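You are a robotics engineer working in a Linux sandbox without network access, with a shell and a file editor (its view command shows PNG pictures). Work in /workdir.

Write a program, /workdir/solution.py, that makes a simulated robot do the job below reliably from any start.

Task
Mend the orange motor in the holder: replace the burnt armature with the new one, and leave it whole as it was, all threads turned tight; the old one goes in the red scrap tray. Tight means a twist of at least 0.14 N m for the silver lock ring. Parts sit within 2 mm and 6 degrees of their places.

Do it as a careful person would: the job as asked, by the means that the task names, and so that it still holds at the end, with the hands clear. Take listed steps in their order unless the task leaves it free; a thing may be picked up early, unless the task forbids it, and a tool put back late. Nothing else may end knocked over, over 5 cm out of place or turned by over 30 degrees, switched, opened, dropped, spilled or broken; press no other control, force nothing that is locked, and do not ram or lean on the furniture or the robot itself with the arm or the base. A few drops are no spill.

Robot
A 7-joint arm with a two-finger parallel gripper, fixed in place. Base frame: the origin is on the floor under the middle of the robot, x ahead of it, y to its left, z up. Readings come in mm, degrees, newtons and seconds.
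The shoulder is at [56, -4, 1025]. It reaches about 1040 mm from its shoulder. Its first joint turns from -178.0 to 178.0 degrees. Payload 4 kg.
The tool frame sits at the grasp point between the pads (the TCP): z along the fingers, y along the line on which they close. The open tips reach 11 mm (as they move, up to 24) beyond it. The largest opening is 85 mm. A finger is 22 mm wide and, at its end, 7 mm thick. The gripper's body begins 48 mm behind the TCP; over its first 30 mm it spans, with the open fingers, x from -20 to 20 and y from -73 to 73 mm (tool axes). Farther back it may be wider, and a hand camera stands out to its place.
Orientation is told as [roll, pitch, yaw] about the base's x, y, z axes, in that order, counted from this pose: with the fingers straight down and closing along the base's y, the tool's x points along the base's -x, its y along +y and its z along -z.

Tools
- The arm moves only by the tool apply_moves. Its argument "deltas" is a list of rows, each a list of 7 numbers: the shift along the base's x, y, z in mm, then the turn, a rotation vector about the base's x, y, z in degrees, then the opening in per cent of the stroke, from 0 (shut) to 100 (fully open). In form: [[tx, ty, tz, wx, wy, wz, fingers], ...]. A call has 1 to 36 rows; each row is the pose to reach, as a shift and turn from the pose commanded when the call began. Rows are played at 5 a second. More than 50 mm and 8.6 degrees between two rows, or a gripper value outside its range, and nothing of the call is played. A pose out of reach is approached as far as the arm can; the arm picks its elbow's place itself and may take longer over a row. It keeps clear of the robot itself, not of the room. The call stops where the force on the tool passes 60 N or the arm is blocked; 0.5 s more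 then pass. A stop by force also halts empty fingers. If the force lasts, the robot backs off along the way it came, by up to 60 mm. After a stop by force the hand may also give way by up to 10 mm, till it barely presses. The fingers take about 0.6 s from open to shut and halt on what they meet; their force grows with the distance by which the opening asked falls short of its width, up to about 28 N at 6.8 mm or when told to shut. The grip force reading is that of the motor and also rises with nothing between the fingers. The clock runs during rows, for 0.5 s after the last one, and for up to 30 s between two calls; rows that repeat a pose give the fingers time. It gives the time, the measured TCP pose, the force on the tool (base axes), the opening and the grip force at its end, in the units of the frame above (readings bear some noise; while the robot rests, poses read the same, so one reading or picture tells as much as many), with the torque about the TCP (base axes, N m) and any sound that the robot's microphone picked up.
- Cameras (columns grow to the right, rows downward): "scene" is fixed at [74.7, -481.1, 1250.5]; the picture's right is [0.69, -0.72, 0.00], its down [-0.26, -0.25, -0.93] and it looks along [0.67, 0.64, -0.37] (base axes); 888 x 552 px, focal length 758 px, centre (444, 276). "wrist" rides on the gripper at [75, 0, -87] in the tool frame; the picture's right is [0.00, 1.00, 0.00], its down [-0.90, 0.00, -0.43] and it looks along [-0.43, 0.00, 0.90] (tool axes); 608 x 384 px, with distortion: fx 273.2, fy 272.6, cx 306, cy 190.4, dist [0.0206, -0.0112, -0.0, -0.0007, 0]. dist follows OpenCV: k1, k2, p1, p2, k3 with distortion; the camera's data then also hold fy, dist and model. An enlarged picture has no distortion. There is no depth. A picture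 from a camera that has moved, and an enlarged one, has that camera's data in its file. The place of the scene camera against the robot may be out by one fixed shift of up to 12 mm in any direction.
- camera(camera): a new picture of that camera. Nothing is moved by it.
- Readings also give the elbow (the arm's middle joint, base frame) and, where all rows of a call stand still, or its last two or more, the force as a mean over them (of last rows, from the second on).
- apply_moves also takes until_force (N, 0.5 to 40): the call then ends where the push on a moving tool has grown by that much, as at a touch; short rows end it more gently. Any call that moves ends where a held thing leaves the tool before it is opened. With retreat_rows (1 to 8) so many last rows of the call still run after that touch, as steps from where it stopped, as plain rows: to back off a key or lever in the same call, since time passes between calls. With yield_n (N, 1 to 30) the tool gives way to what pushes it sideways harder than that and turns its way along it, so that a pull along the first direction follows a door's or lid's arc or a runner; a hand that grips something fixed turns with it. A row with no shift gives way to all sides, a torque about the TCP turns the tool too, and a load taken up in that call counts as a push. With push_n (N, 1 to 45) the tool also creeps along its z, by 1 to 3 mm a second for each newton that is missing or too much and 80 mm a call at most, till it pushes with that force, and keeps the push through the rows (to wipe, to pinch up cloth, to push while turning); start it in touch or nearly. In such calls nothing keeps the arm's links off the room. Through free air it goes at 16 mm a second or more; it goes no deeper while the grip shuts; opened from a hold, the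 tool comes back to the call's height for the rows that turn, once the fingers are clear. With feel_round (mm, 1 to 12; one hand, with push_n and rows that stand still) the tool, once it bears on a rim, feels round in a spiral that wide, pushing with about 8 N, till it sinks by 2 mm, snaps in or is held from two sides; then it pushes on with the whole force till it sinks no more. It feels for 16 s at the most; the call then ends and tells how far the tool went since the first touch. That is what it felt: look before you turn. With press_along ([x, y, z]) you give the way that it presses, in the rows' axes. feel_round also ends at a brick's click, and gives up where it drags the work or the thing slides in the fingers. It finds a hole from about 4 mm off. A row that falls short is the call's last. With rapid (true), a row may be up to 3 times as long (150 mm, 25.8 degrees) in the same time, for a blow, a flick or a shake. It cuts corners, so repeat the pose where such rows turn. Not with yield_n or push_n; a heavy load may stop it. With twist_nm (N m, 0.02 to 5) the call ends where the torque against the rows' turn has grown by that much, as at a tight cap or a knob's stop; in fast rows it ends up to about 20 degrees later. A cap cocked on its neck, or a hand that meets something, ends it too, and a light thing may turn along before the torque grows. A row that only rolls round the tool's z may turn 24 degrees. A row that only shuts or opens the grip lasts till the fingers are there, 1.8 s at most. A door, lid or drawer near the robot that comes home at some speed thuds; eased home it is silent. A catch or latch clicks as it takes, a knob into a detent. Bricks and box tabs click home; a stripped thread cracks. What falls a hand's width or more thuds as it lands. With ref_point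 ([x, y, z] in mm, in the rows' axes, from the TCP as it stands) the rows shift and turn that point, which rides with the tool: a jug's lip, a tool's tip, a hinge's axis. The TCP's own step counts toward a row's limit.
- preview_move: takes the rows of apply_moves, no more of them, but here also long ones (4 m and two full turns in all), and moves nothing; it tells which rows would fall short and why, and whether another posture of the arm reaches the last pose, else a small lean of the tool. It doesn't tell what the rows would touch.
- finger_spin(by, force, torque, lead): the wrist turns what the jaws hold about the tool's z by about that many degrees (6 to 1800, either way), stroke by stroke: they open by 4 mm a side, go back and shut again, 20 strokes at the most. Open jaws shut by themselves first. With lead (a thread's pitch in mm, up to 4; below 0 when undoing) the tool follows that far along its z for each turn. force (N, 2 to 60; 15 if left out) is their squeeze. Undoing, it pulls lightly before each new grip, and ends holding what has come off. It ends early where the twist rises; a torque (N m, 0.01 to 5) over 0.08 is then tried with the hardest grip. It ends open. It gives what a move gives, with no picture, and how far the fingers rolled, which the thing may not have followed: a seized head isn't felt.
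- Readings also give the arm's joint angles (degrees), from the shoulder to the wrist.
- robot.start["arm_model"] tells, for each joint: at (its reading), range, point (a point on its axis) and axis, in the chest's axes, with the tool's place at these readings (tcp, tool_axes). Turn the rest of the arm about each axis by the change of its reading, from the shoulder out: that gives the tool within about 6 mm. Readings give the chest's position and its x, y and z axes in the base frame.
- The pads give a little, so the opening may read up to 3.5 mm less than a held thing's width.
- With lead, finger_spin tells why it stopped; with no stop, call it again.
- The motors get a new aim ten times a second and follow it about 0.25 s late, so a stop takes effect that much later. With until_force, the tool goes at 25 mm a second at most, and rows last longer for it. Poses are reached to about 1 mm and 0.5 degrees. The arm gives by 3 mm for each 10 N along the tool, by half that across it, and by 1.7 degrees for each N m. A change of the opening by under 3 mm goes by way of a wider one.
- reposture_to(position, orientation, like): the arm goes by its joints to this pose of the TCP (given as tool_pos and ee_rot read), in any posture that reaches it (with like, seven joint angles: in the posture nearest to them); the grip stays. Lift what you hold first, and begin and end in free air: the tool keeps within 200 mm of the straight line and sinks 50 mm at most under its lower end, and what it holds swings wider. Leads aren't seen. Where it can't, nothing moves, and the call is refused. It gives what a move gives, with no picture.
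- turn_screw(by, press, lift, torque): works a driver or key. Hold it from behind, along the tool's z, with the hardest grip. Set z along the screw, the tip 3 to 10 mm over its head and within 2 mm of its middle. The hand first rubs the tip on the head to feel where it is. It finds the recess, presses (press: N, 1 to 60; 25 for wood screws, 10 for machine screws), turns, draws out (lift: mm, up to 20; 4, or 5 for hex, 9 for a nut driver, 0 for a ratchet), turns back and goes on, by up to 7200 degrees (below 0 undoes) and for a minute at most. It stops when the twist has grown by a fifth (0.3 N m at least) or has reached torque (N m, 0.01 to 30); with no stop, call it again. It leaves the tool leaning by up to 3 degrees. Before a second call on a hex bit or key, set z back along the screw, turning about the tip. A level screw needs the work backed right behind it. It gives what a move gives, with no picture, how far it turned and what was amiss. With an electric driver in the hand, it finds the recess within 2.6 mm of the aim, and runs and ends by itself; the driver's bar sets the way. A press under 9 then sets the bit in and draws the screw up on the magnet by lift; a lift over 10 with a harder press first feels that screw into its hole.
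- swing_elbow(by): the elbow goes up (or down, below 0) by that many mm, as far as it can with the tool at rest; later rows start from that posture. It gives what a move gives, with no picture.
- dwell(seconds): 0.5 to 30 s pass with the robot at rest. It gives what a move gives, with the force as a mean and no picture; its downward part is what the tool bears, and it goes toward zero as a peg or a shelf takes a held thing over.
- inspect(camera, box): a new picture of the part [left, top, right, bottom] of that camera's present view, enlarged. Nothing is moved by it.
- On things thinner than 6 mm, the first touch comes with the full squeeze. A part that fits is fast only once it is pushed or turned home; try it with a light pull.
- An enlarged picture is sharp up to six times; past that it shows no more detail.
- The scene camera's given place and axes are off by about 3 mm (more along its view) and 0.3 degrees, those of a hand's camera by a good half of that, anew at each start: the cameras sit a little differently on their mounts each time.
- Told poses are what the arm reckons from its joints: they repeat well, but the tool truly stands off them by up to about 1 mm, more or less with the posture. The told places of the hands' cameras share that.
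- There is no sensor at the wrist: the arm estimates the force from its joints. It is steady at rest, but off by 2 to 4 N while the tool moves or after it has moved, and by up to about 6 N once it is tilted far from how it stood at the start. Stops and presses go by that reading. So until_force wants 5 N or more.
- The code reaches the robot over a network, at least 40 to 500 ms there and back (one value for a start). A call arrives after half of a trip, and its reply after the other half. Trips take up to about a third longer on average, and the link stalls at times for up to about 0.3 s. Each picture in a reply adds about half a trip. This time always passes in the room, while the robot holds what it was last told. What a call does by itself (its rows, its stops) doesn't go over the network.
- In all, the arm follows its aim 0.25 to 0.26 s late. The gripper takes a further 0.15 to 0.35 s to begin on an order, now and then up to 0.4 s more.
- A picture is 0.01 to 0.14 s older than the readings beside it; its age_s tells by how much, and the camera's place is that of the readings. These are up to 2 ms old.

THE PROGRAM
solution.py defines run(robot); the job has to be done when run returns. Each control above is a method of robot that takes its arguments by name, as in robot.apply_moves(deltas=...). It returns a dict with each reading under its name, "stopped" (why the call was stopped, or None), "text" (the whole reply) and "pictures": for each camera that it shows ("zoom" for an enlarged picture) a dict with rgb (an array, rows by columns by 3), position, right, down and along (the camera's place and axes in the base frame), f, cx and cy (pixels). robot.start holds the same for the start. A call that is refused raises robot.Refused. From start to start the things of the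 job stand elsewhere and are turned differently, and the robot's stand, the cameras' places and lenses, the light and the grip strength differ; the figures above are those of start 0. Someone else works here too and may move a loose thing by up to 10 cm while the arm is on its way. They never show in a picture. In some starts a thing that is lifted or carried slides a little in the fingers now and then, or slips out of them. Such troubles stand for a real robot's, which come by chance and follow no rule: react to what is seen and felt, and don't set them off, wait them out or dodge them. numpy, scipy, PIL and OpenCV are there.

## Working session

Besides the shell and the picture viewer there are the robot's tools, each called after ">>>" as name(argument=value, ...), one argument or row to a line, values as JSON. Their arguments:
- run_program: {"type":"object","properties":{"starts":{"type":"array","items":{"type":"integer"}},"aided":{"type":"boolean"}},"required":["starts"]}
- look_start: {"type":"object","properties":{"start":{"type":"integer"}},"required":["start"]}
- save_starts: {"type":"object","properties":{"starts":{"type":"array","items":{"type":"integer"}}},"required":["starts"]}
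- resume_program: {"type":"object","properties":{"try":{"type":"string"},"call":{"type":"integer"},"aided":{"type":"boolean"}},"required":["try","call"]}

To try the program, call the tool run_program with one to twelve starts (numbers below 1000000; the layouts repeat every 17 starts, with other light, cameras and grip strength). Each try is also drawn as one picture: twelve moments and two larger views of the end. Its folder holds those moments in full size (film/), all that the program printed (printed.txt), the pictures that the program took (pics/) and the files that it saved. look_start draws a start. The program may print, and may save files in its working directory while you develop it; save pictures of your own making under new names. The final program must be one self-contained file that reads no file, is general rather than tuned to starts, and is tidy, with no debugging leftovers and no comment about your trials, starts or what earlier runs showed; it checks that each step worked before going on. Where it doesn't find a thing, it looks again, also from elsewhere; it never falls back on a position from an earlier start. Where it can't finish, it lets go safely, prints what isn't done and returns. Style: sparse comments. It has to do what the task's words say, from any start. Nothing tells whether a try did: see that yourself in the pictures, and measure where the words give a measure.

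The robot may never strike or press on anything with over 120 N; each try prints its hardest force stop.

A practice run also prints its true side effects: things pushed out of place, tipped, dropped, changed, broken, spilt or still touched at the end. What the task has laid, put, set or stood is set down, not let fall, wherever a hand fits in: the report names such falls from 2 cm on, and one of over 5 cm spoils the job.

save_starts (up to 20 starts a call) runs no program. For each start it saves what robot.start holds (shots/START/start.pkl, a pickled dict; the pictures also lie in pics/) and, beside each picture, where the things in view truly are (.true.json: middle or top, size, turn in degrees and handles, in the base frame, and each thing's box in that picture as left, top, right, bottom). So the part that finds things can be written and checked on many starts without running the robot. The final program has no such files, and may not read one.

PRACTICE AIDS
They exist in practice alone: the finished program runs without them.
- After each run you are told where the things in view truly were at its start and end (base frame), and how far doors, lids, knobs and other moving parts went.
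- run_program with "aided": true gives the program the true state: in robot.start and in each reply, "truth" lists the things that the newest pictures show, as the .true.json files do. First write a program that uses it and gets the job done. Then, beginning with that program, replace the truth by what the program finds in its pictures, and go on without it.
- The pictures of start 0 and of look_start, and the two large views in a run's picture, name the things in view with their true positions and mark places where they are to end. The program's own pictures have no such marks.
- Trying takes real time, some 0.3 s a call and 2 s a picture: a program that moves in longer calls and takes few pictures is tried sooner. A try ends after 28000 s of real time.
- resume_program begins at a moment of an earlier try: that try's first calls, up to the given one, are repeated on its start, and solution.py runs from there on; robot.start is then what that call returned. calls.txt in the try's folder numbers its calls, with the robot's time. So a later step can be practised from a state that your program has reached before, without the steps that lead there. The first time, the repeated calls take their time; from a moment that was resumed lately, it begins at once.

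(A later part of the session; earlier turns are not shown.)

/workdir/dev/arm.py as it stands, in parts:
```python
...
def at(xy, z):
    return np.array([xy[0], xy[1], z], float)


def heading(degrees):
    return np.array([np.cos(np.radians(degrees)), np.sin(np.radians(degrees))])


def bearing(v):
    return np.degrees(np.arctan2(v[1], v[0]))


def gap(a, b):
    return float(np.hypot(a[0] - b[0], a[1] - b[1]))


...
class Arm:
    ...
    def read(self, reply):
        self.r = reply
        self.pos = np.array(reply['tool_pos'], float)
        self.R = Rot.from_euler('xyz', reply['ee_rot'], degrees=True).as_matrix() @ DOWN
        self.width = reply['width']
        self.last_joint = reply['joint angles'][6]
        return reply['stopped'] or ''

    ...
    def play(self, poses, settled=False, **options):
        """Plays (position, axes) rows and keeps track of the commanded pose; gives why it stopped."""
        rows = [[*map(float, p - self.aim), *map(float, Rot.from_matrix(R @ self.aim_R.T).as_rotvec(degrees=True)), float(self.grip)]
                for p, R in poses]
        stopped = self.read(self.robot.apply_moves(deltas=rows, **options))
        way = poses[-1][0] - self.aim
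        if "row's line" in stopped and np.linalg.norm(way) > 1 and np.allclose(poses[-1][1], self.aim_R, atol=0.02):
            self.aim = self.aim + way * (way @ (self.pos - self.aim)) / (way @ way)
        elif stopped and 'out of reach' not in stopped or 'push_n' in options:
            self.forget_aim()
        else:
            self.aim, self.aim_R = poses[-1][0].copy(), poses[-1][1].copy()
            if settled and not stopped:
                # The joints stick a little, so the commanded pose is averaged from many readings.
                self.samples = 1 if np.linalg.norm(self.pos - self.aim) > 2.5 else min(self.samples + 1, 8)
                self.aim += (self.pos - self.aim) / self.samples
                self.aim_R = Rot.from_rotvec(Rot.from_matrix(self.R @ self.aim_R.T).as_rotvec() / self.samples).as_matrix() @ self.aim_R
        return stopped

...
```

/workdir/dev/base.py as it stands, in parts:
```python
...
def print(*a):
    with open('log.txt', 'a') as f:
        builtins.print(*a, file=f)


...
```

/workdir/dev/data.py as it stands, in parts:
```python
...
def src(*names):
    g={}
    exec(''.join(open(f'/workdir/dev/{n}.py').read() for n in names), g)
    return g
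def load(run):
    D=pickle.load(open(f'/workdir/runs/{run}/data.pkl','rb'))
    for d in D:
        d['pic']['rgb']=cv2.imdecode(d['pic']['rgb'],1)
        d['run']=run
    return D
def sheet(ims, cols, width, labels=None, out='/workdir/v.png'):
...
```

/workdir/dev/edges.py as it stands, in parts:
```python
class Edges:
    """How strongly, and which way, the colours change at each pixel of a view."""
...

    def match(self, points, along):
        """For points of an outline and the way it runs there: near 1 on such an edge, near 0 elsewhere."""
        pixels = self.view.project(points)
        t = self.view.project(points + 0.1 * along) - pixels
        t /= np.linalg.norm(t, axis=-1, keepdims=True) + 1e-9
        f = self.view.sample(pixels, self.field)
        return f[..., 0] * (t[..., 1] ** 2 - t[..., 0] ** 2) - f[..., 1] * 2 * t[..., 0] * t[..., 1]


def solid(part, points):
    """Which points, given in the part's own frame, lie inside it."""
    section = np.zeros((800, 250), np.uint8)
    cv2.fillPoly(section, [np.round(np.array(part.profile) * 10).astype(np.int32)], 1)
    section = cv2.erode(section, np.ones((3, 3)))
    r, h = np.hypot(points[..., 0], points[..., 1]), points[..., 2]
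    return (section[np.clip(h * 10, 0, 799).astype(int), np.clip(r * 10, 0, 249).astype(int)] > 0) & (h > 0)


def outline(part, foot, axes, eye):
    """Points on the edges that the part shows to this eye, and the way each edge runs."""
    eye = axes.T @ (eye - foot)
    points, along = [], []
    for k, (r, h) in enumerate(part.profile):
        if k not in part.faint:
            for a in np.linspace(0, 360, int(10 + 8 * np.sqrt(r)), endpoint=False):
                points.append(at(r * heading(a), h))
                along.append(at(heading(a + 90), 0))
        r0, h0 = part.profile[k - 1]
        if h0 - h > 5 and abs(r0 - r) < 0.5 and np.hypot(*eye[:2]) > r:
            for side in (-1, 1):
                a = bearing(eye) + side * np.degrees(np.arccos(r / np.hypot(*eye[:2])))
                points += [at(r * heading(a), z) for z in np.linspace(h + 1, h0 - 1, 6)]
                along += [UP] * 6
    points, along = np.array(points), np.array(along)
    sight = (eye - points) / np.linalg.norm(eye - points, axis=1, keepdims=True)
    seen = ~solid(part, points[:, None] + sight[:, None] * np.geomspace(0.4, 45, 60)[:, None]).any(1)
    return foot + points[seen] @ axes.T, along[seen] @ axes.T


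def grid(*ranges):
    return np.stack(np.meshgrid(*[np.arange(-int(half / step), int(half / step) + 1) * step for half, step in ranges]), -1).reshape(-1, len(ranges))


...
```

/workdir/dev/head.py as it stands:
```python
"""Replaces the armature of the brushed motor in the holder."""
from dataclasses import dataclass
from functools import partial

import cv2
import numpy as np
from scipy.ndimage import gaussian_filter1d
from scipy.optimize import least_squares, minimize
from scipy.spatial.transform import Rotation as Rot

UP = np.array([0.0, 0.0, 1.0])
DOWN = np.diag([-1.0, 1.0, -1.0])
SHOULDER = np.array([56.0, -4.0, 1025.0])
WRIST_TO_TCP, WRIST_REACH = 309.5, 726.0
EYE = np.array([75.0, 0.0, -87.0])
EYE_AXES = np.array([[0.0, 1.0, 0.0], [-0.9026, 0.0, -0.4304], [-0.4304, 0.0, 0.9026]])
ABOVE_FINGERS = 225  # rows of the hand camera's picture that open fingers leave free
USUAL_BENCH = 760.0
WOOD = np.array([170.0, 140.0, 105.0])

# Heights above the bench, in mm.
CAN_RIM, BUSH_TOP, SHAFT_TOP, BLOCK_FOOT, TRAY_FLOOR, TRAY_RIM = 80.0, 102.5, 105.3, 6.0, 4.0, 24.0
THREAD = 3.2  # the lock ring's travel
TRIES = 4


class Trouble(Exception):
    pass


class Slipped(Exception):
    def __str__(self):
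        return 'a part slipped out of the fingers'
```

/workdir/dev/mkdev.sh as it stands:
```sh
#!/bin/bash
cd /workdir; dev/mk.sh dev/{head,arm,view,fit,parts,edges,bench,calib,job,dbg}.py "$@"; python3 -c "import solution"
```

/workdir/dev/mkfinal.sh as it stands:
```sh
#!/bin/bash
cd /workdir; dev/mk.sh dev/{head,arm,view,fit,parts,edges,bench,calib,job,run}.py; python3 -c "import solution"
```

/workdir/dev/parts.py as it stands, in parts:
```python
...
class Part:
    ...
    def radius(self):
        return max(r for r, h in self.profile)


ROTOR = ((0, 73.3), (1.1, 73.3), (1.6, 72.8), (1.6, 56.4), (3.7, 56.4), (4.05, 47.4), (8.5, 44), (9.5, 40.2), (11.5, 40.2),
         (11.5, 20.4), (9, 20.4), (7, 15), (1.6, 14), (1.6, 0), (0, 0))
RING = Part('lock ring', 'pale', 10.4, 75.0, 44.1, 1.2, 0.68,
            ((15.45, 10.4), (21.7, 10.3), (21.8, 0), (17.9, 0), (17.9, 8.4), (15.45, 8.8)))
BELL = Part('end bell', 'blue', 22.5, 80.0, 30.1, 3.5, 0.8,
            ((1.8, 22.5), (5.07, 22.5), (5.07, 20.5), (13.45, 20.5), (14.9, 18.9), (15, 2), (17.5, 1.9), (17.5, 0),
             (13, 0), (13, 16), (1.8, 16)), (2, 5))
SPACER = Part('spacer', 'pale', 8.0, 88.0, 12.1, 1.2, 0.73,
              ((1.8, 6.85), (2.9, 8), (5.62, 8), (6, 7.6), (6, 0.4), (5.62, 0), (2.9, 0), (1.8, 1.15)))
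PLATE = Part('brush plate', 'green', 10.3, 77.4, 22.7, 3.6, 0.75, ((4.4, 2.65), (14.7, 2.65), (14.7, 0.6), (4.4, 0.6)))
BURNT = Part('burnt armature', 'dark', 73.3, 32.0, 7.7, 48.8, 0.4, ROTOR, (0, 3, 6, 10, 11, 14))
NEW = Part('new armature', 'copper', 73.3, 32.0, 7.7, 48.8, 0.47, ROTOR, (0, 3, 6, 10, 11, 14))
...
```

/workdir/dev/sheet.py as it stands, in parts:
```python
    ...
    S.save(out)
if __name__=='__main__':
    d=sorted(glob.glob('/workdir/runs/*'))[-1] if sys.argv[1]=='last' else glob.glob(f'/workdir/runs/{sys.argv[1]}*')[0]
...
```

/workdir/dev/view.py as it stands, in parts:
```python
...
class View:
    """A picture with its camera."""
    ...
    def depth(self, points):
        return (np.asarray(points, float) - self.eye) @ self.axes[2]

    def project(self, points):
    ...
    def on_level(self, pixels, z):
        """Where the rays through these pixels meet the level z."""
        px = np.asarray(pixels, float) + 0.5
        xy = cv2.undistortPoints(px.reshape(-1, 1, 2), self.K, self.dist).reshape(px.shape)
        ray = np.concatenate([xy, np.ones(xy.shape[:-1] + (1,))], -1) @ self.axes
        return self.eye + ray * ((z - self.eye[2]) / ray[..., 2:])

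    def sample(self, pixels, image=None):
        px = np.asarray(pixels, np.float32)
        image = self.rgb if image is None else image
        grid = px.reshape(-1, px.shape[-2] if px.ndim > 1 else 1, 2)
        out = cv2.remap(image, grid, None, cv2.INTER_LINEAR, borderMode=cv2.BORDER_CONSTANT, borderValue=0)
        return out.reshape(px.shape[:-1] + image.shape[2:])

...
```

View /workdir/v.png

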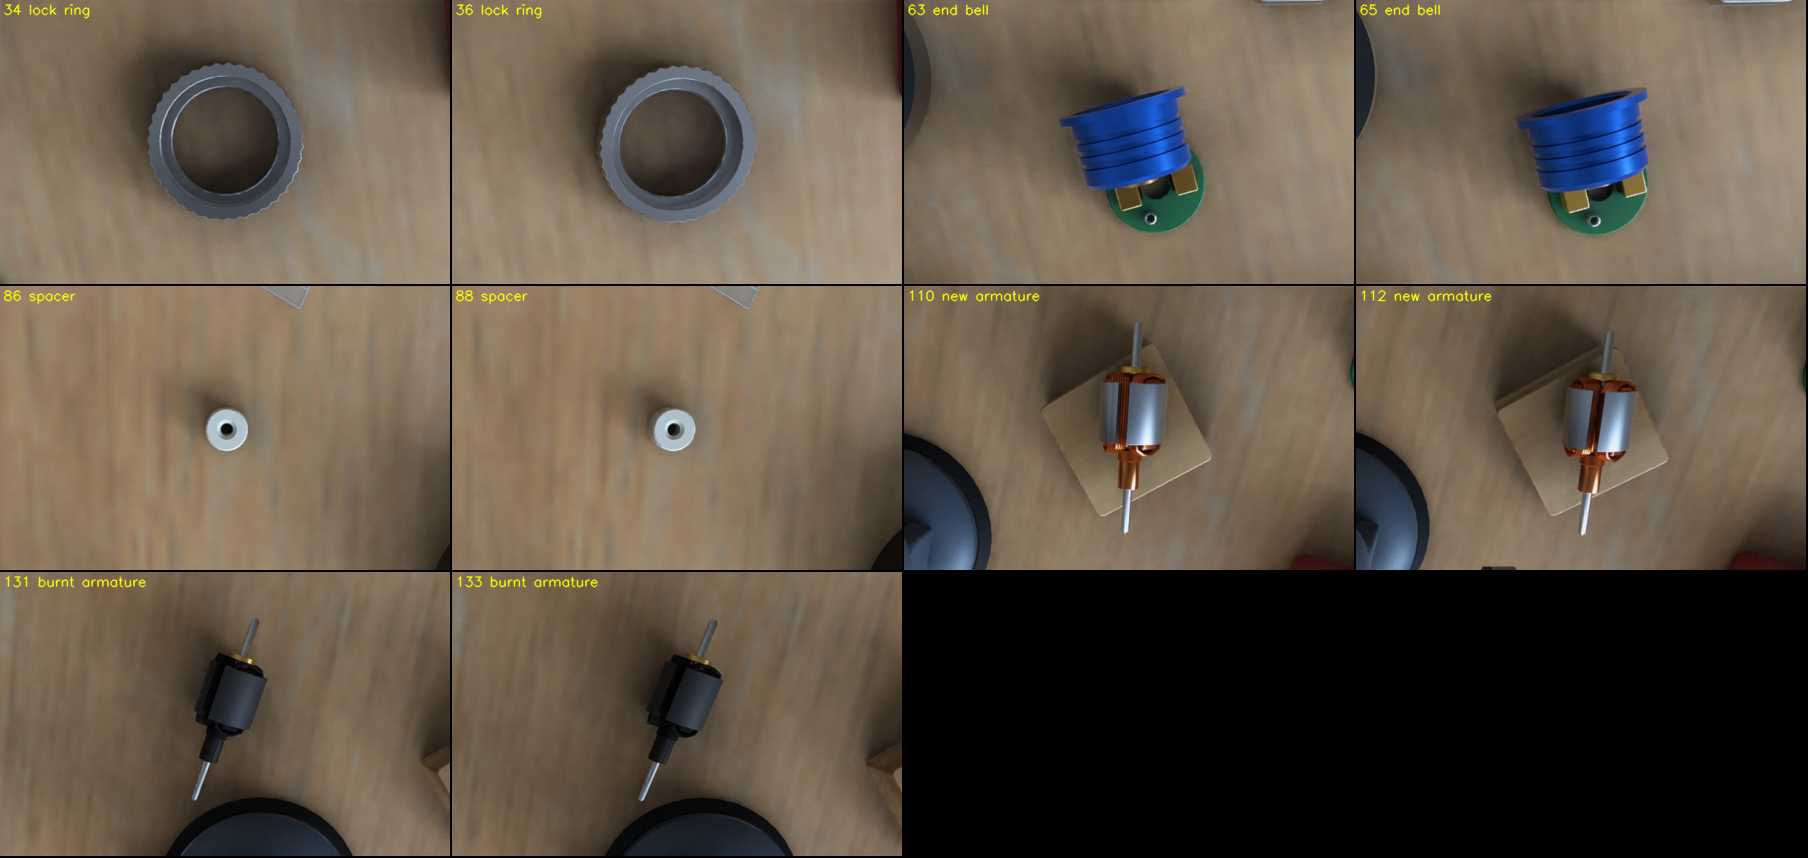

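```bash
cd /workdir; grep 'apply_moves' runs/019_start120/log.txt | sed -e 's/apply_moves//' -e 's/ F=[^]]*\]//' -e 's/ t=[0-9.]*//' -e 's/ MOVED.*//' -e 's/<[a-z_<]*//' | cut -c1-175 | sed -n '1,75p'
```

```text
1  travel [None] pos=[580.0, 4.8, 904.7] rot=[0.1, -0.1, 179.8] w=40.3 q7=-10.9
14  travel [lock ring] pos=[537.5, -106.4, 905.5] rot=[0.2, -30.1, 74.9] w=60.4 q7=-60.5
16  take_from_bench [lock ring] pos=[537.6, -105.7, 807.2] rot=[0.2, -30.1, 74.9] w=60.4 q7=-53.1
18  take_from_bench [lock ring] pos=[537.7, -105.8, 802.9] rot=[0.2, -30.1, 74.9] w=60.4 q7=-52.8
19  close_on [lock ring] pos=[537.7, -106.6, 783.6] rot=[0.2, -30.1, 74.9] w=60.4 q7=-51.4
20  close_on [lock ring] pos=[537.5, -106.7, 784.7] rot=[-0.2, -29.8, 75.1] w=43.6 q7=-51.2
21  take_from_bench [lock ring] pos=[537.2, -106.2, 804.0] rot=[-0.2, -29.8, 75.1] w=43.6 q7=-52.5 HELD lock ring [-0.1, 0.3, 23.1] tilt 0
22  rise [lock ring] pos=[537.3, -106.3, 907.7] rot=[-0.1, -29.8, 75.1] w=43.6 q7=-59.9 HELD lock ring [-0.3, 0.3, 22.9] tilt 0
23  travel [lock ring] pos=[539.2, -97.0, 908.5] rot=[-0.1, 44.8, 160.6] w=43.6 q7=-60.0 HELD lock ring [-0.5, -0.2, 22.7] tilt 75
24  travel [lock ring] pos=[540.2, -96.4, 909.0] rot=[-0.4, 58.1, 175.4] w=43.6 q7=50.0 !! out of reach, approached as far as the arm can: row 5 (row 5: joint 4 at its end (1 
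25   [lock ring] pos=[542.1, -96.5, 879.2] rot=[-0.2, 58.0, 175.6] w=43.6 q7=85.3 !! out of reach, approached as far as the arm can: row 2 (row 2: joint 4 at its end (1 is at 
26   [lock ring] pos=[542.1, -96.6, 879.3] rot=[-0.2, 58.0, 175.6] w=69.3 q7=85.2
27   [lock ring] pos=[542.1, -96.6, 879.3] rot=[-0.2, 58.0, 175.6] w=69.3 q7=85.2
28  rise [lock ring] pos=[542.3, -96.6, 905.7] rot=[-0.2, 57.9, 175.5] w=69.3 q7=85.2
29  travel [lock ring] pos=[451.6, -107.5, 1052.5] rot=[-0.1, 25.0, -179.2] w=85.1 q7=135.2
31  travel [lock ring] pos=[449.0, 22.6, 1051.9] rot=[-0.1, 25.0, -179.2] w=85.1 q7=117.4
33  travel [lock ring] pos=[477.4, -86.2, 905.3] rot=[0.0, 11.8, 169.1] w=39.9 q7=117.9
35   [lock ring] pos=[486.4, -37.4, 905.6] rot=[0.0, 11.8, 169.1] w=39.9 q7=111.0
37  travel [brush plate] pos=[595.9, -104.7, 905.8] rot=[0.1, -10.5, 29.8] w=38.9 q7=11.9
38  travel [brush plate] pos=[690.0, -164.0, 906.1] rot=[0.1, -30.1, -89.9] w=38.9 q7=-103.7
40  take_from_bench [brush plate] pos=[689.5, -163.7, 809.1] rot=[0.1, -30.1, -89.9] w=38.9 q7=-110.6
42  rise [end bell] pos=[689.5, -163.7, 905.9] rot=[0.1, -30.0, -89.9] w=38.9 q7=-103.9
43  travel [end bell] pos=[677.3, 13.3, 905.3] rot=[-0.2, -30.3, 75.2] w=45.9 q7=55.2
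45  take_from_bench [end bell] pos=[677.9, 13.1, 820.6] rot=[-0.2, -30.3, 75.2] w=45.9 q7=56.0
47  take_from_bench [end bell] pos=[677.5, 12.5, 816.4] rot=[-0.2, -30.3, 75.2] w=45.9 q7=56.0
48  close_on [end bell] pos=[677.5, 12.6, 788.1] rot=[-0.3, -30.3, 75.2] w=45.9 q7=56.5
49  close_on [end bell] pos=[677.4, 12.8, 788.1] rot=[0.0, -29.9, 75.1] w=30.0 q7=56.3
50  take_from_bench [end bell] pos=[677.5, 12.6, 808.1] rot=[0.0, -29.9, 75.2] w=30.0 q7=56.0 HELD end bell [-2.4, 0.8, 21.1] tilt 0
51  rise [end bell] pos=[677.4, 12.6, 912.2] rot=[0.0, -29.9, 75.2] w=30.0 q7=55.2 HELD end bell [-2.4, 0.7, 21.2] tilt 0
52  travel [end bell] pos=[687.7, -140.6, 911.8] rot=[-0.3, 44.9, 160.3] w=30.0 q7=88.0 HELD end bell [-2.1, -0.8, 20.2] tilt 75
53  travel [end bell] pos=[690.1, -174.9, 911.7] rot=[0.3, 61.8, -179.7] w=30.0 q7=88.4 HELD end bell [-2.3, -0.9, 20.4] tilt 92
54   [end bell] pos=[689.5, -175.2, 819.6] rot=[-0.3, 62.1, 179.7] w=30.0 q7=88.1 HELD end bell [-2.1, -1.2, 20.9] tilt 92
55   [end bell] pos=[689.5, -175.3, 819.8] rot=[-0.3, 62.1, 179.7] w=54.8 q7=88.1
56   [end bell] pos=[689.5, -175.3, 819.8] rot=[-0.3, 62.1, 179.7] w=54.8 q7=88.1
57  rise [end bell] pos=[690.1, -175.0, 906.2] rot=[-0.2, 62.1, 179.8] w=54.8 q7=88.0
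58  travel [end bell] pos=[451.8, -107.7, 1052.2] rot=[-0.1, 25.1, -179.3] w=84.8 q7=30.9
60  travel [end bell] pos=[449.3, 22.4, 1052.6] rot=[-0.1, 25.1, -179.3] w=84.8 q7=-3.1
62  travel [end bell] pos=[665.9, -160.9, 904.8] rot=[0.0, 11.8, 165.4] w=39.9 q7=0.9
64   [end bell] pos=[679.0, -112.3, 905.3] rot=[0.0, 11.8, 165.4] w=39.9 q7=-4.4
66  travel [spacer] pos=[478.0, -25.9, 905.6] rot=[-0.1, -25.1, 74.9] w=28.1 q7=-57.5
68  take_from_bench [spacer] pos=[477.8, -25.7, 808.0] rot=[-0.1, -25.1, 74.9] w=28.1 q7=-44.9
70  take_from_bench [spacer] pos=[477.8, -25.7, 803.4] rot=[-0.1, -25.1, 74.9] w=28.1 q7=-44.4
71  close_on [spacer] pos=[478.6, -25.8, 786.6] rot=[-0.1, -25.1, 74.9] w=28.1 q7=-42.1
72  close_on [spacer] pos=[478.7, -25.9, 786.7] rot=[-0.1, -25.1, 74.9] w=11.9 q7=-42.1
73  take_from_bench [spacer] pos=[478.0, -26.0, 806.4] rot=[-0.2, -25.1, 75.0] w=11.9 q7=-44.7 HELD spacer [0.3, 0.7, 24.6] tilt 0
74  rise [spacer] pos=[478.2, -26.2, 910.1] rot=[-0.2, -25.1, 74.9] w=11.9 q7=-57.9 HELD spacer [0.2, 0.0, 25.4] tilt 0
75  travel [spacer] pos=[648.4, 25.2, 910.0] rot=[0.2, 48.5, 163.9] w=11.9 q7=-72.7 HELD spacer [0.2, 0.0, 24.3] tilt 74
76  travel [spacer] pos=[679.2, 34.6, 910.0] rot=[0.6, 62.0, -179.7] w=11.9 q7=-61.4 HELD spacer [-0.4, -0.5, 24.9] tilt 87
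77   [spacer] pos=[681.0, 31.9, 843.7] rot=[-0.5, 59.6, 177.6] w=11.9 q7=-62.2 HELD spacer [-0.3, 0.2, 24.6] tilt 85
78   [spacer] pos=[680.9, 32.3, 843.9] rot=[-0.5, 59.7, 177.8] w=37.0 q7=-62.2
79   [spacer] pos=[680.9, 32.3, 843.9] rot=[-0.5, 59.7, 177.8] w=37.0 q7=-62.2
80  rise [spacer] pos=[679.4, 34.7, 866.6] rot=[0.5, 62.0, -179.6] w=37.0 q7=-60.2
81  travel [spacer] pos=[450.4, -104.7, 1013.4] rot=[-1.1, 27.4, -178.0] w=85.1 q7=-106.5
83  travel [spacer] pos=[448.9, 23.2, 1051.7] rot=[0.1, 25.2, -178.6] w=85.1 q7=-125.2
85  travel [spacer] pos=[757.1, 3.5, 905.4] rot=[0.1, 11.8, -179.4] w=39.9 q7=-151.7
87   [spacer] pos=[756.5, 53.0, 905.4] rot=[0.1, 11.8, -179.4] w=39.9 q7=-156.4
89  travel [new armature] pos=[687.9, -29.9, 906.1] rot=[0.0, 4.8, -23.9] w=24.1 q7=-0.7
90  travel [new armature] pos=[643.2, -82.8, 906.3] rot=[-0.1, -0.1, 74.8] w=24.1 q7=101.8
92  take_from_bench [new armature] pos=[646.2, -83.8, 877.5] rot=[-0.1, -0.1, 74.8] w=24.1 q7=102.5
94  take_from_bench [new armature] pos=[645.7, -84.6, 873.3] rot=[-0.1, -0.1, 74.8] w=24.1 q7=102.8
95  close_on [new armature] pos=[646.1, -84.1, 838.6] rot=[0.0, 0.0, 75.3] w=24.1 q7=104.2
96  close_on [new armature] pos=[646.2, -84.1, 838.8] rot=[0.0, 0.0, 75.3] w=7.6 q7=104.2
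97  take_from_bench [new armature] pos=[646.4, -84.7, 859.4] rot=[0.0, -0.1, 75.3] w=7.6 q7=103.5 HELD new armature [-0.8, -0.4, 36.4] tilt 0
98  rise [new armature] pos=[645.9, -84.4, 927.4] rot=[0.0, 0.0, 75.3] w=7.6 q7=101.2 HELD new armature [-1.4, 0.3, 36.4] tilt 0
99  travel [new armature] pos=[642.3, -88.8, 927.9] rot=[0.2, 22.0, -19.8] w=7.6 q7=-10.2 !! out of reach, approached as far as the arm can: row 17 (row 17: joint 5, 6 at its 
100  travel [new armature] pos=[638.5, -93.7, 927.9] rot=[23.7, 44.2, -130.9] w=7.6 q7=-24.9 HELD new armature [0.0, -1.0, 36.0] tilt 49
101   [new armature] pos=[638.5, -93.9, 831.0] rot=[21.3, 45.9, -132.9] w=7.6 q7=-2.1 HELD new armature [-0.6, -0.5, 36.1] tilt 49
102   [new armature] pos=[638.5, -94.0, 831.2] rot=[21.3, 45.9, -132.9] w=32.3 q7=-2.2
103   [new armature] pos=[638.5, -94.0, 831.2] rot=[21.3, 45.9, -132.9] w=32.3 q7=-2.2
104  rise [new armature] pos=[637.9, -93.9, 906.0] rot=[18.9, 47.0, -134.7] w=32.3 q7=-23.8
105  travel [new armature] pos=[450.5, -106.8, 1052.8] rot=[-2.0, 19.2, -152.7] w=85.1 q7=-112.0
107  travel [new armature] pos=[448.7, 23.7, 1052.6] rot=[-1.7, 19.7, -155.8] w=85.1 q7=-144.1
109  travel [new armature] pos=[607.9, -78.8, 905.6] rot=[-6.0, 7.9, -168.7] w=39.6 q7=-135.8
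111   [new armature] pos=[612.0, -29.2, 906.2] rot=[-5.3, 7.8, -168.2] w=39.6 q7=-141.9
113  travel [burnt armature] pos=[579.2, 5.6, 905.4] rot=[-7.4, -2.9, -164.6] w=23.8 q7=-144.5
```

```bash
cd /workdir
python3 - <<'E'
p='/workdir/dev/edges.py'; s=open(p).read()
old=s[s.index("    def match(self"):s.index("def solid")]
new='''    def pattern(self, points, along):
        pixels = self.view.project(points)
        t = self.view.project(points + 0.1 * along) - pixels
        t /= np.linalg.norm(t, axis=-1, keepdims=True) + 1e-9
        return pixels, np.stack([t[..., 1] ** 2 - t[..., 0] ** 2, -2 * t[..., 0] * t[..., 1]], -1)

    def match(self, points, along):
        """For points of an outline and the way it runs there: near 1 on such an edge, near 0 elsewhere."""
        pixels, weights = self.pattern(points, along)
        return (self.view.sample(pixels, self.field) * weights).sum(-1)

    def match_shifted(self, points, along, shifts):
        """The same, with the outline's picture shifted by each of these numbers of pixels."""
        pixels, weights = self.pattern(points, along)
        return np.einsum('snk,nk->sn', self.view.sample(pixels + shifts[:, None], self.field), weights)


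'''
s=s.replace(old,new)
s=s.replace('''def solid(part, points):
    """Which points, given in the part's own frame, lie inside it."""
    section = np.zeros((800, 250), np.uint8)
    cv2.fillPoly(section, [np.round(np.array(part.profile) * 10).astype(np.int32)], 1)
    section = cv2.erode(section, np.ones((3, 3)))
    r, h = np.hypot(points[..., 0], points[..., 1]), points[..., 2]
    return (section[''','''@cache
def section(part):
    drawn = cv2.fillPoly(np.zeros((800, 250), np.uint8), [np.round(np.array(part.profile) * 10).astype(np.int32)], 1)
    return cv2.erode(drawn, np.ones((3, 3)))


def solid(part, points):
    """Which points, given in the part's own frame, lie inside it."""
    r, h = np.hypot(points[..., 0], points[..., 1]), points[..., 2]
    return (section(part)[''')
open(p,'w').write(s)
p='/workdir/dev/head.py'; s=open(p).read()
s=s.replace("from functools import partial","from functools import cache, partial")
open(p,'w').write(s)
p='/workdir/dev/parts.py'; s=open(p).read()
s=s.replace('''        return max(r for r, h in self.profile)
''','''        return max(r for r, h in self.profile)

    def lowest(self, foot, axis):
        """The height of the part's lowest point."""
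        r, h = np.array([*self.profile, (0.0, self.height)]).T
        return foot[2] + np.min(h * axis[2] - r * np.hypot(axis[0], axis[1]))
''')
open(p,'w').write(s)
E
cat > dev/fallen.py <<'E'


def attitudes(step):
    """Axes of a part that is tipped in every way."""
    return [Rot.from_euler('yz', [tilt, towards], degrees=True).as_matrix() for tilt in range(0, 181, step)
            for towards in np.linspace(0, 360, 1 + int(360 / step * np.sin(np.radians(tilt))), endpoint=False)]


def fit_fallen(views, part, near, reach):
    """The foot and axis of a part that may lie in any way, on or over the level of near, and how well two views match it."""
    first, half, doubt = views[0], part.height / 2, 0.3 * part.clear
    scale = first.K[0, 0] / first.depth(near)
    coarse, fine = ([Edges(view, max(1.3, blur * scale)) for view in views] for blur in (0.7, 0.25))
    shifts = grid((reach, 1.1), (reach, 1.1)) * scale
    guesses = []
    for axes in attitudes(10):
        above = near[2] - part.lowest(-half * axes[:, 2], axes[:, 2])
        points, along = outline(part, -half * axes[:, 2], axes, first.eye - at(near, above))
        for z in (above, above + 15):
            middle = first.on_level(first.project(near), z)
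            merit = (coarse[0].match_shifted(middle + points, along, shifts) - doubt).sum(-1)
            middle = first.on_level(first.project(middle) + shifts[merit.argmax()], z)
            line = first.on_level(np.tile(first.project(middle), (16, 1)), z + np.linspace(-3, 12, 16)[:, None] - 5 * (z > above))
            shape, way = outline(part, -half * axes[:, 2], axes, views[1].eye - middle)
            second = (coarse[1].match(line[:, None] + shape, way) - doubt).sum(-1)
            guesses.append((merit.max() + second.max(), line[second.argmax()], axes))

    def refine(middle, axes):
        for edges in (coarse, fine):
            shapes = [outline(part, -half * UP, np.eye(3), axes.T @ (view.eye - middle)) for view in views]

            def pose(q):
                return middle + q[:3], axes @ Rot.from_rotvec([*q[3:], 0], degrees=True).as_matrix()

            def match(q):
                centre, turned = pose(q)
                return np.concatenate([e.match(centre + points @ turned.T, along @ turned.T) for e, (points, along) in zip(edges, shapes)])

            simplex = np.vstack([np.zeros(5), np.diag([0.6, 0.6, 1.5, 4.0, 4.0])])
            q = minimize(lambda q: -match(q).sum(), np.zeros(5), method='Nelder-Mead', options={'initial_simplex': simplex, 'xatol': 0.05, 'fatol': 0.05}).x
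            found, (middle, axes) = match(q), pose(q)
        foot = middle - half * axes[:, 2]
        sunk = max(0.0, near[2] - 2.5 - part.lowest(foot, axes[:, 2]))
        return (found - doubt).sum() - 10 * sunk, foot, axes[:, 2], found.mean()

    kept = []
    for _, middle, axes in sorted(guesses, key=lambda g: -g[0]):
        if len(kept) < 8 and all(axes[:, 2] @ a[:, 2] < 0.9 or gap(middle, m) > 4 for m, a in kept):
            kept.append((middle, axes))
    return max((refine(*guess) for guess in kept), key=lambda r: r[0])[1:]
E
sed -i 's/parts,edges,bench/parts,edges,fallen,bench/' dev/mkdev.sh dev/mkfinal.sh
cat > dev/t_fallen.py <<'E'
import sys,time; sys.path.insert(0,'/workdir/dev')
from data import *
g=src('head','arm','view','fit','parts','edges','fallen'); 
import re
code=open('/workdir/dev/fallen.py').read().replace("    return max((refine(*guess) for guess in kept), key=lambda r: r[0])[1:]","    return sorted((refine(*guess) for guess in kept), key=lambda r: -r[0])")
exec(code,g); globals().update(g)
PARTS={p.name:p for p in (RING,BELL,SPACER,PLATE,NEW,BURNT)}
def tilt(a): return np.degrees(np.arccos(np.clip(a[2],-1,1)))
def test(pair,part,near,reach=16):
    views=[View(d['pic'],d['mount'],d['gains']) for d in pair]
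    t=time.time(); R=fit_fallen(views,part,at(near,pair[0]['bench']),reach)
    s,f,a,m=R[0]
    alt=next((r for r in R if r[2]@a<0.8),None)
    T=pair[-1]['truth'].get(part.name,{})
    print(pair[0]['run'],pair[0]['n'],part.name,'| mid',np.round(f+a*part.height/2,1),'tilt %.0f head %.0f low %.1f share %.2f s %.0f'%(tilt(a),bearing(a),part.lowest(f,a),m/part.clear,s),
          '| alt',alt and '%.0f s %.0f'%(tilt(alt[2]),alt[0]),'| true',T.get('centre'),T.get('tilt'),'%.0fs'%(time.time()-t))
    im=views[0].rgb.copy()
    ax=Rot.align_vectors([a],[UP])[0].as_matrix()
    for p in views[0].project(outline(part,f,ax,views[0].eye)[0]): cv2.circle(im,tuple(int(x) for x in p),2,(255,255,0),-1)
    return im
if __name__=='__main__':
    ims=[]
    for run in sys.argv[1:]:
        S=[d for d in load(run) if d['where']=='']
        for k in range(0,len(S)-1,2):
            part=PARTS[S[k]['part']]
            ims.append(test(S[k:k+2],part,np.array(S[k+1]['truth'][part.name]['centre'][:2])+[6,-5]))
    sheet(ims,3,500)
E
python3 dev/t_fallen.py 019_start120
```

```text
019_start120 34 lock ring | mid [515.  -94.  766.2] tilt 179 head 100 low 760.9 share 0.96 s 196 | alt 2 s 87 | true [516.0, -94.0, 765.0] 180 9s
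019_start120 63 end bell | mid [ 704.2 -171.9  776.8] tilt 92 head 180 low 759.6 share 0.85 s 144 | alt 91 s 46 | true [705.0, -171.0, 777.0] 92 10s
019_start120 86 spacer | mid [796.1   3.5 764.8] tilt 179 head -163 low 760.7 share 1.11 s 159 | alt 1 s 159 | true [797.0, 4.0, 764.0] 0 7s
019_start120 110 new armature | mid [661.  -83.2 797.1] tilt 21 head 170 low 762.3 share 0.54 s 40 | alt 85 s 40 | true [648.0, -85.0, 791.0] 90 9s
019_start120 131 burnt armature | mid [656.   32.2 769.9] tilt 88 head 169 low 757.8 share 1.03 s 91 | alt 19 s 54 | true [656.0, 32.0, 771.0] 92 8s
```

View /workdir/v.png

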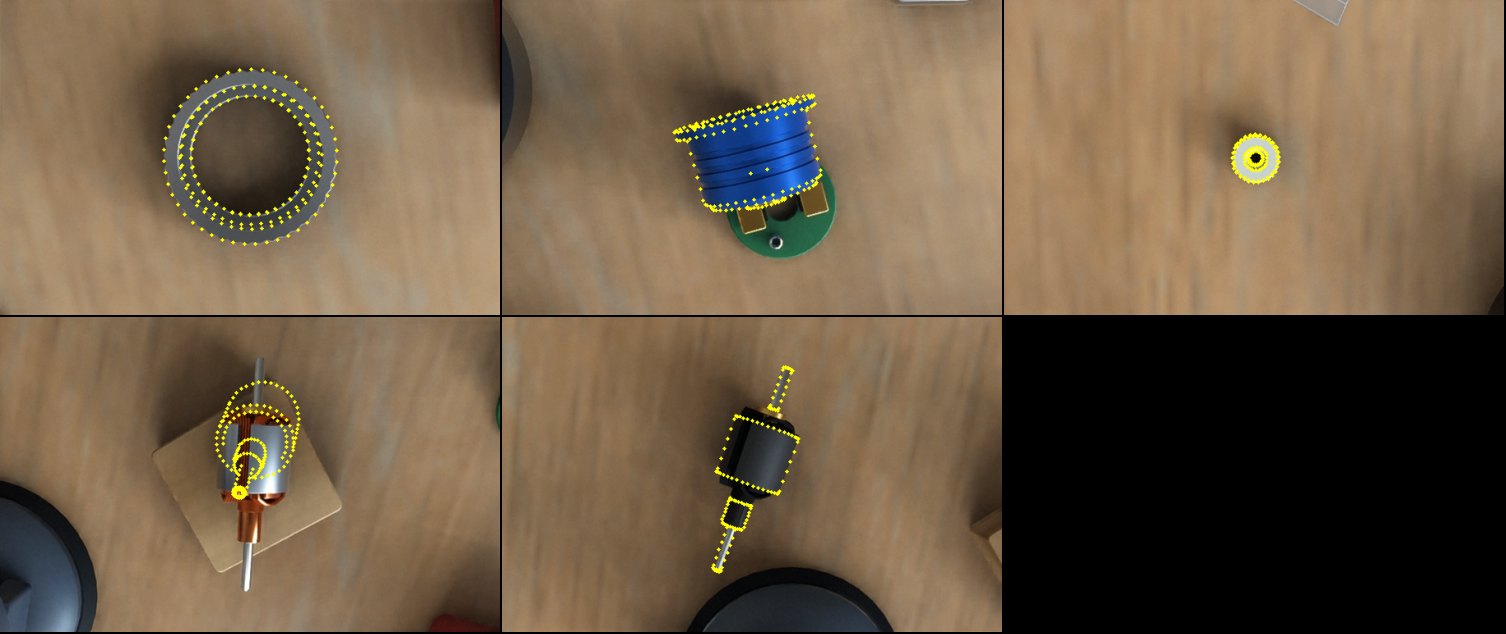

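```bash
cd /workdir; python3 - <<'E'
p='/workdir/dev/fallen.py'; s=open(p).read()
old=s[s.index("def attitudes"):s.index("def fit_fallen")]
new='''def attitudes(part):
    """Axes for each way in which the part can come to rest."""
    tilts, step = {SPACER: (range(0, 91, 15), 15), BURNT: (range(54, 127, 12), 4), NEW: (range(54, 127, 12), 4)}.get(part, (range(0, 181, 10), 10))
    return [Rot.from_euler('yz', [tilt, towards], degrees=True).as_matrix() for tilt in tilts
            for towards in np.linspace(0, 360, 1 + int(360 / step * np.sin(np.radians(tilt))), endpoint=False)]


'''
s=s.replace(old,new).replace("attitudes(10)","attitudes(part)")
open(p,'w').write(s)
p='/workdir/dev/edges.py'; s=open(p).read()
s=s.replace('''                points += [at(r * heading(a), z) for z in np.linspace(h + 1, h0 - 1, 6)]
                along += [UP] * 6
''','''                points += [at(r * heading(a), z) for z in np.linspace(h + 1, h0 - 1, count)]
                along += [UP] * count
''').replace('''            for side in (-1, 1):
                a = bearing(eye)''','''            count = 6 if abs(eye[2]) > np.hypot(*eye[:2]) else int(h0 - h) + 2
            for side in (-1, 1):
                a = bearing(eye)''')
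open(p,'w').write(s)
E
python3 dev/t_fallen.py 019_start120
```

```text
019_start120 34 lock ring | mid [515.  -94.  766.2] tilt 179 head 100 low 760.9 share 0.96 s 196 | alt 2 s 87 | true [516.0, -94.0, 765.0] 180 9s
019_start120 63 end bell | mid [ 704.2 -171.9  776.8] tilt 92 head -180 low 759.6 share 0.82 s 154 | alt 94 s 65 | true [705.0, -171.0, 777.0] 92 10s
019_start120 86 spacer | mid [796.1   3.5 764.8] tilt 1 head 16 low 760.7 share 1.11 s 159 | alt None | true [797.0, 4.0, 764.0] 0 3s
019_start120 110 new armature | mid [648.  -85.5 790.5] tilt 86 head -170 low 778.0 share 0.98 s 154 | alt 124 s 53 | true [648.0, -85.0, 791.0] 90 16s
019_start120 131 burnt armature | mid [656.   32.2 770.3] tilt 88 head 169 low 758.3 share 1.36 s 203 | alt 75 s 64 | true [656.0, 32.0, 771.0] 92 17s
```

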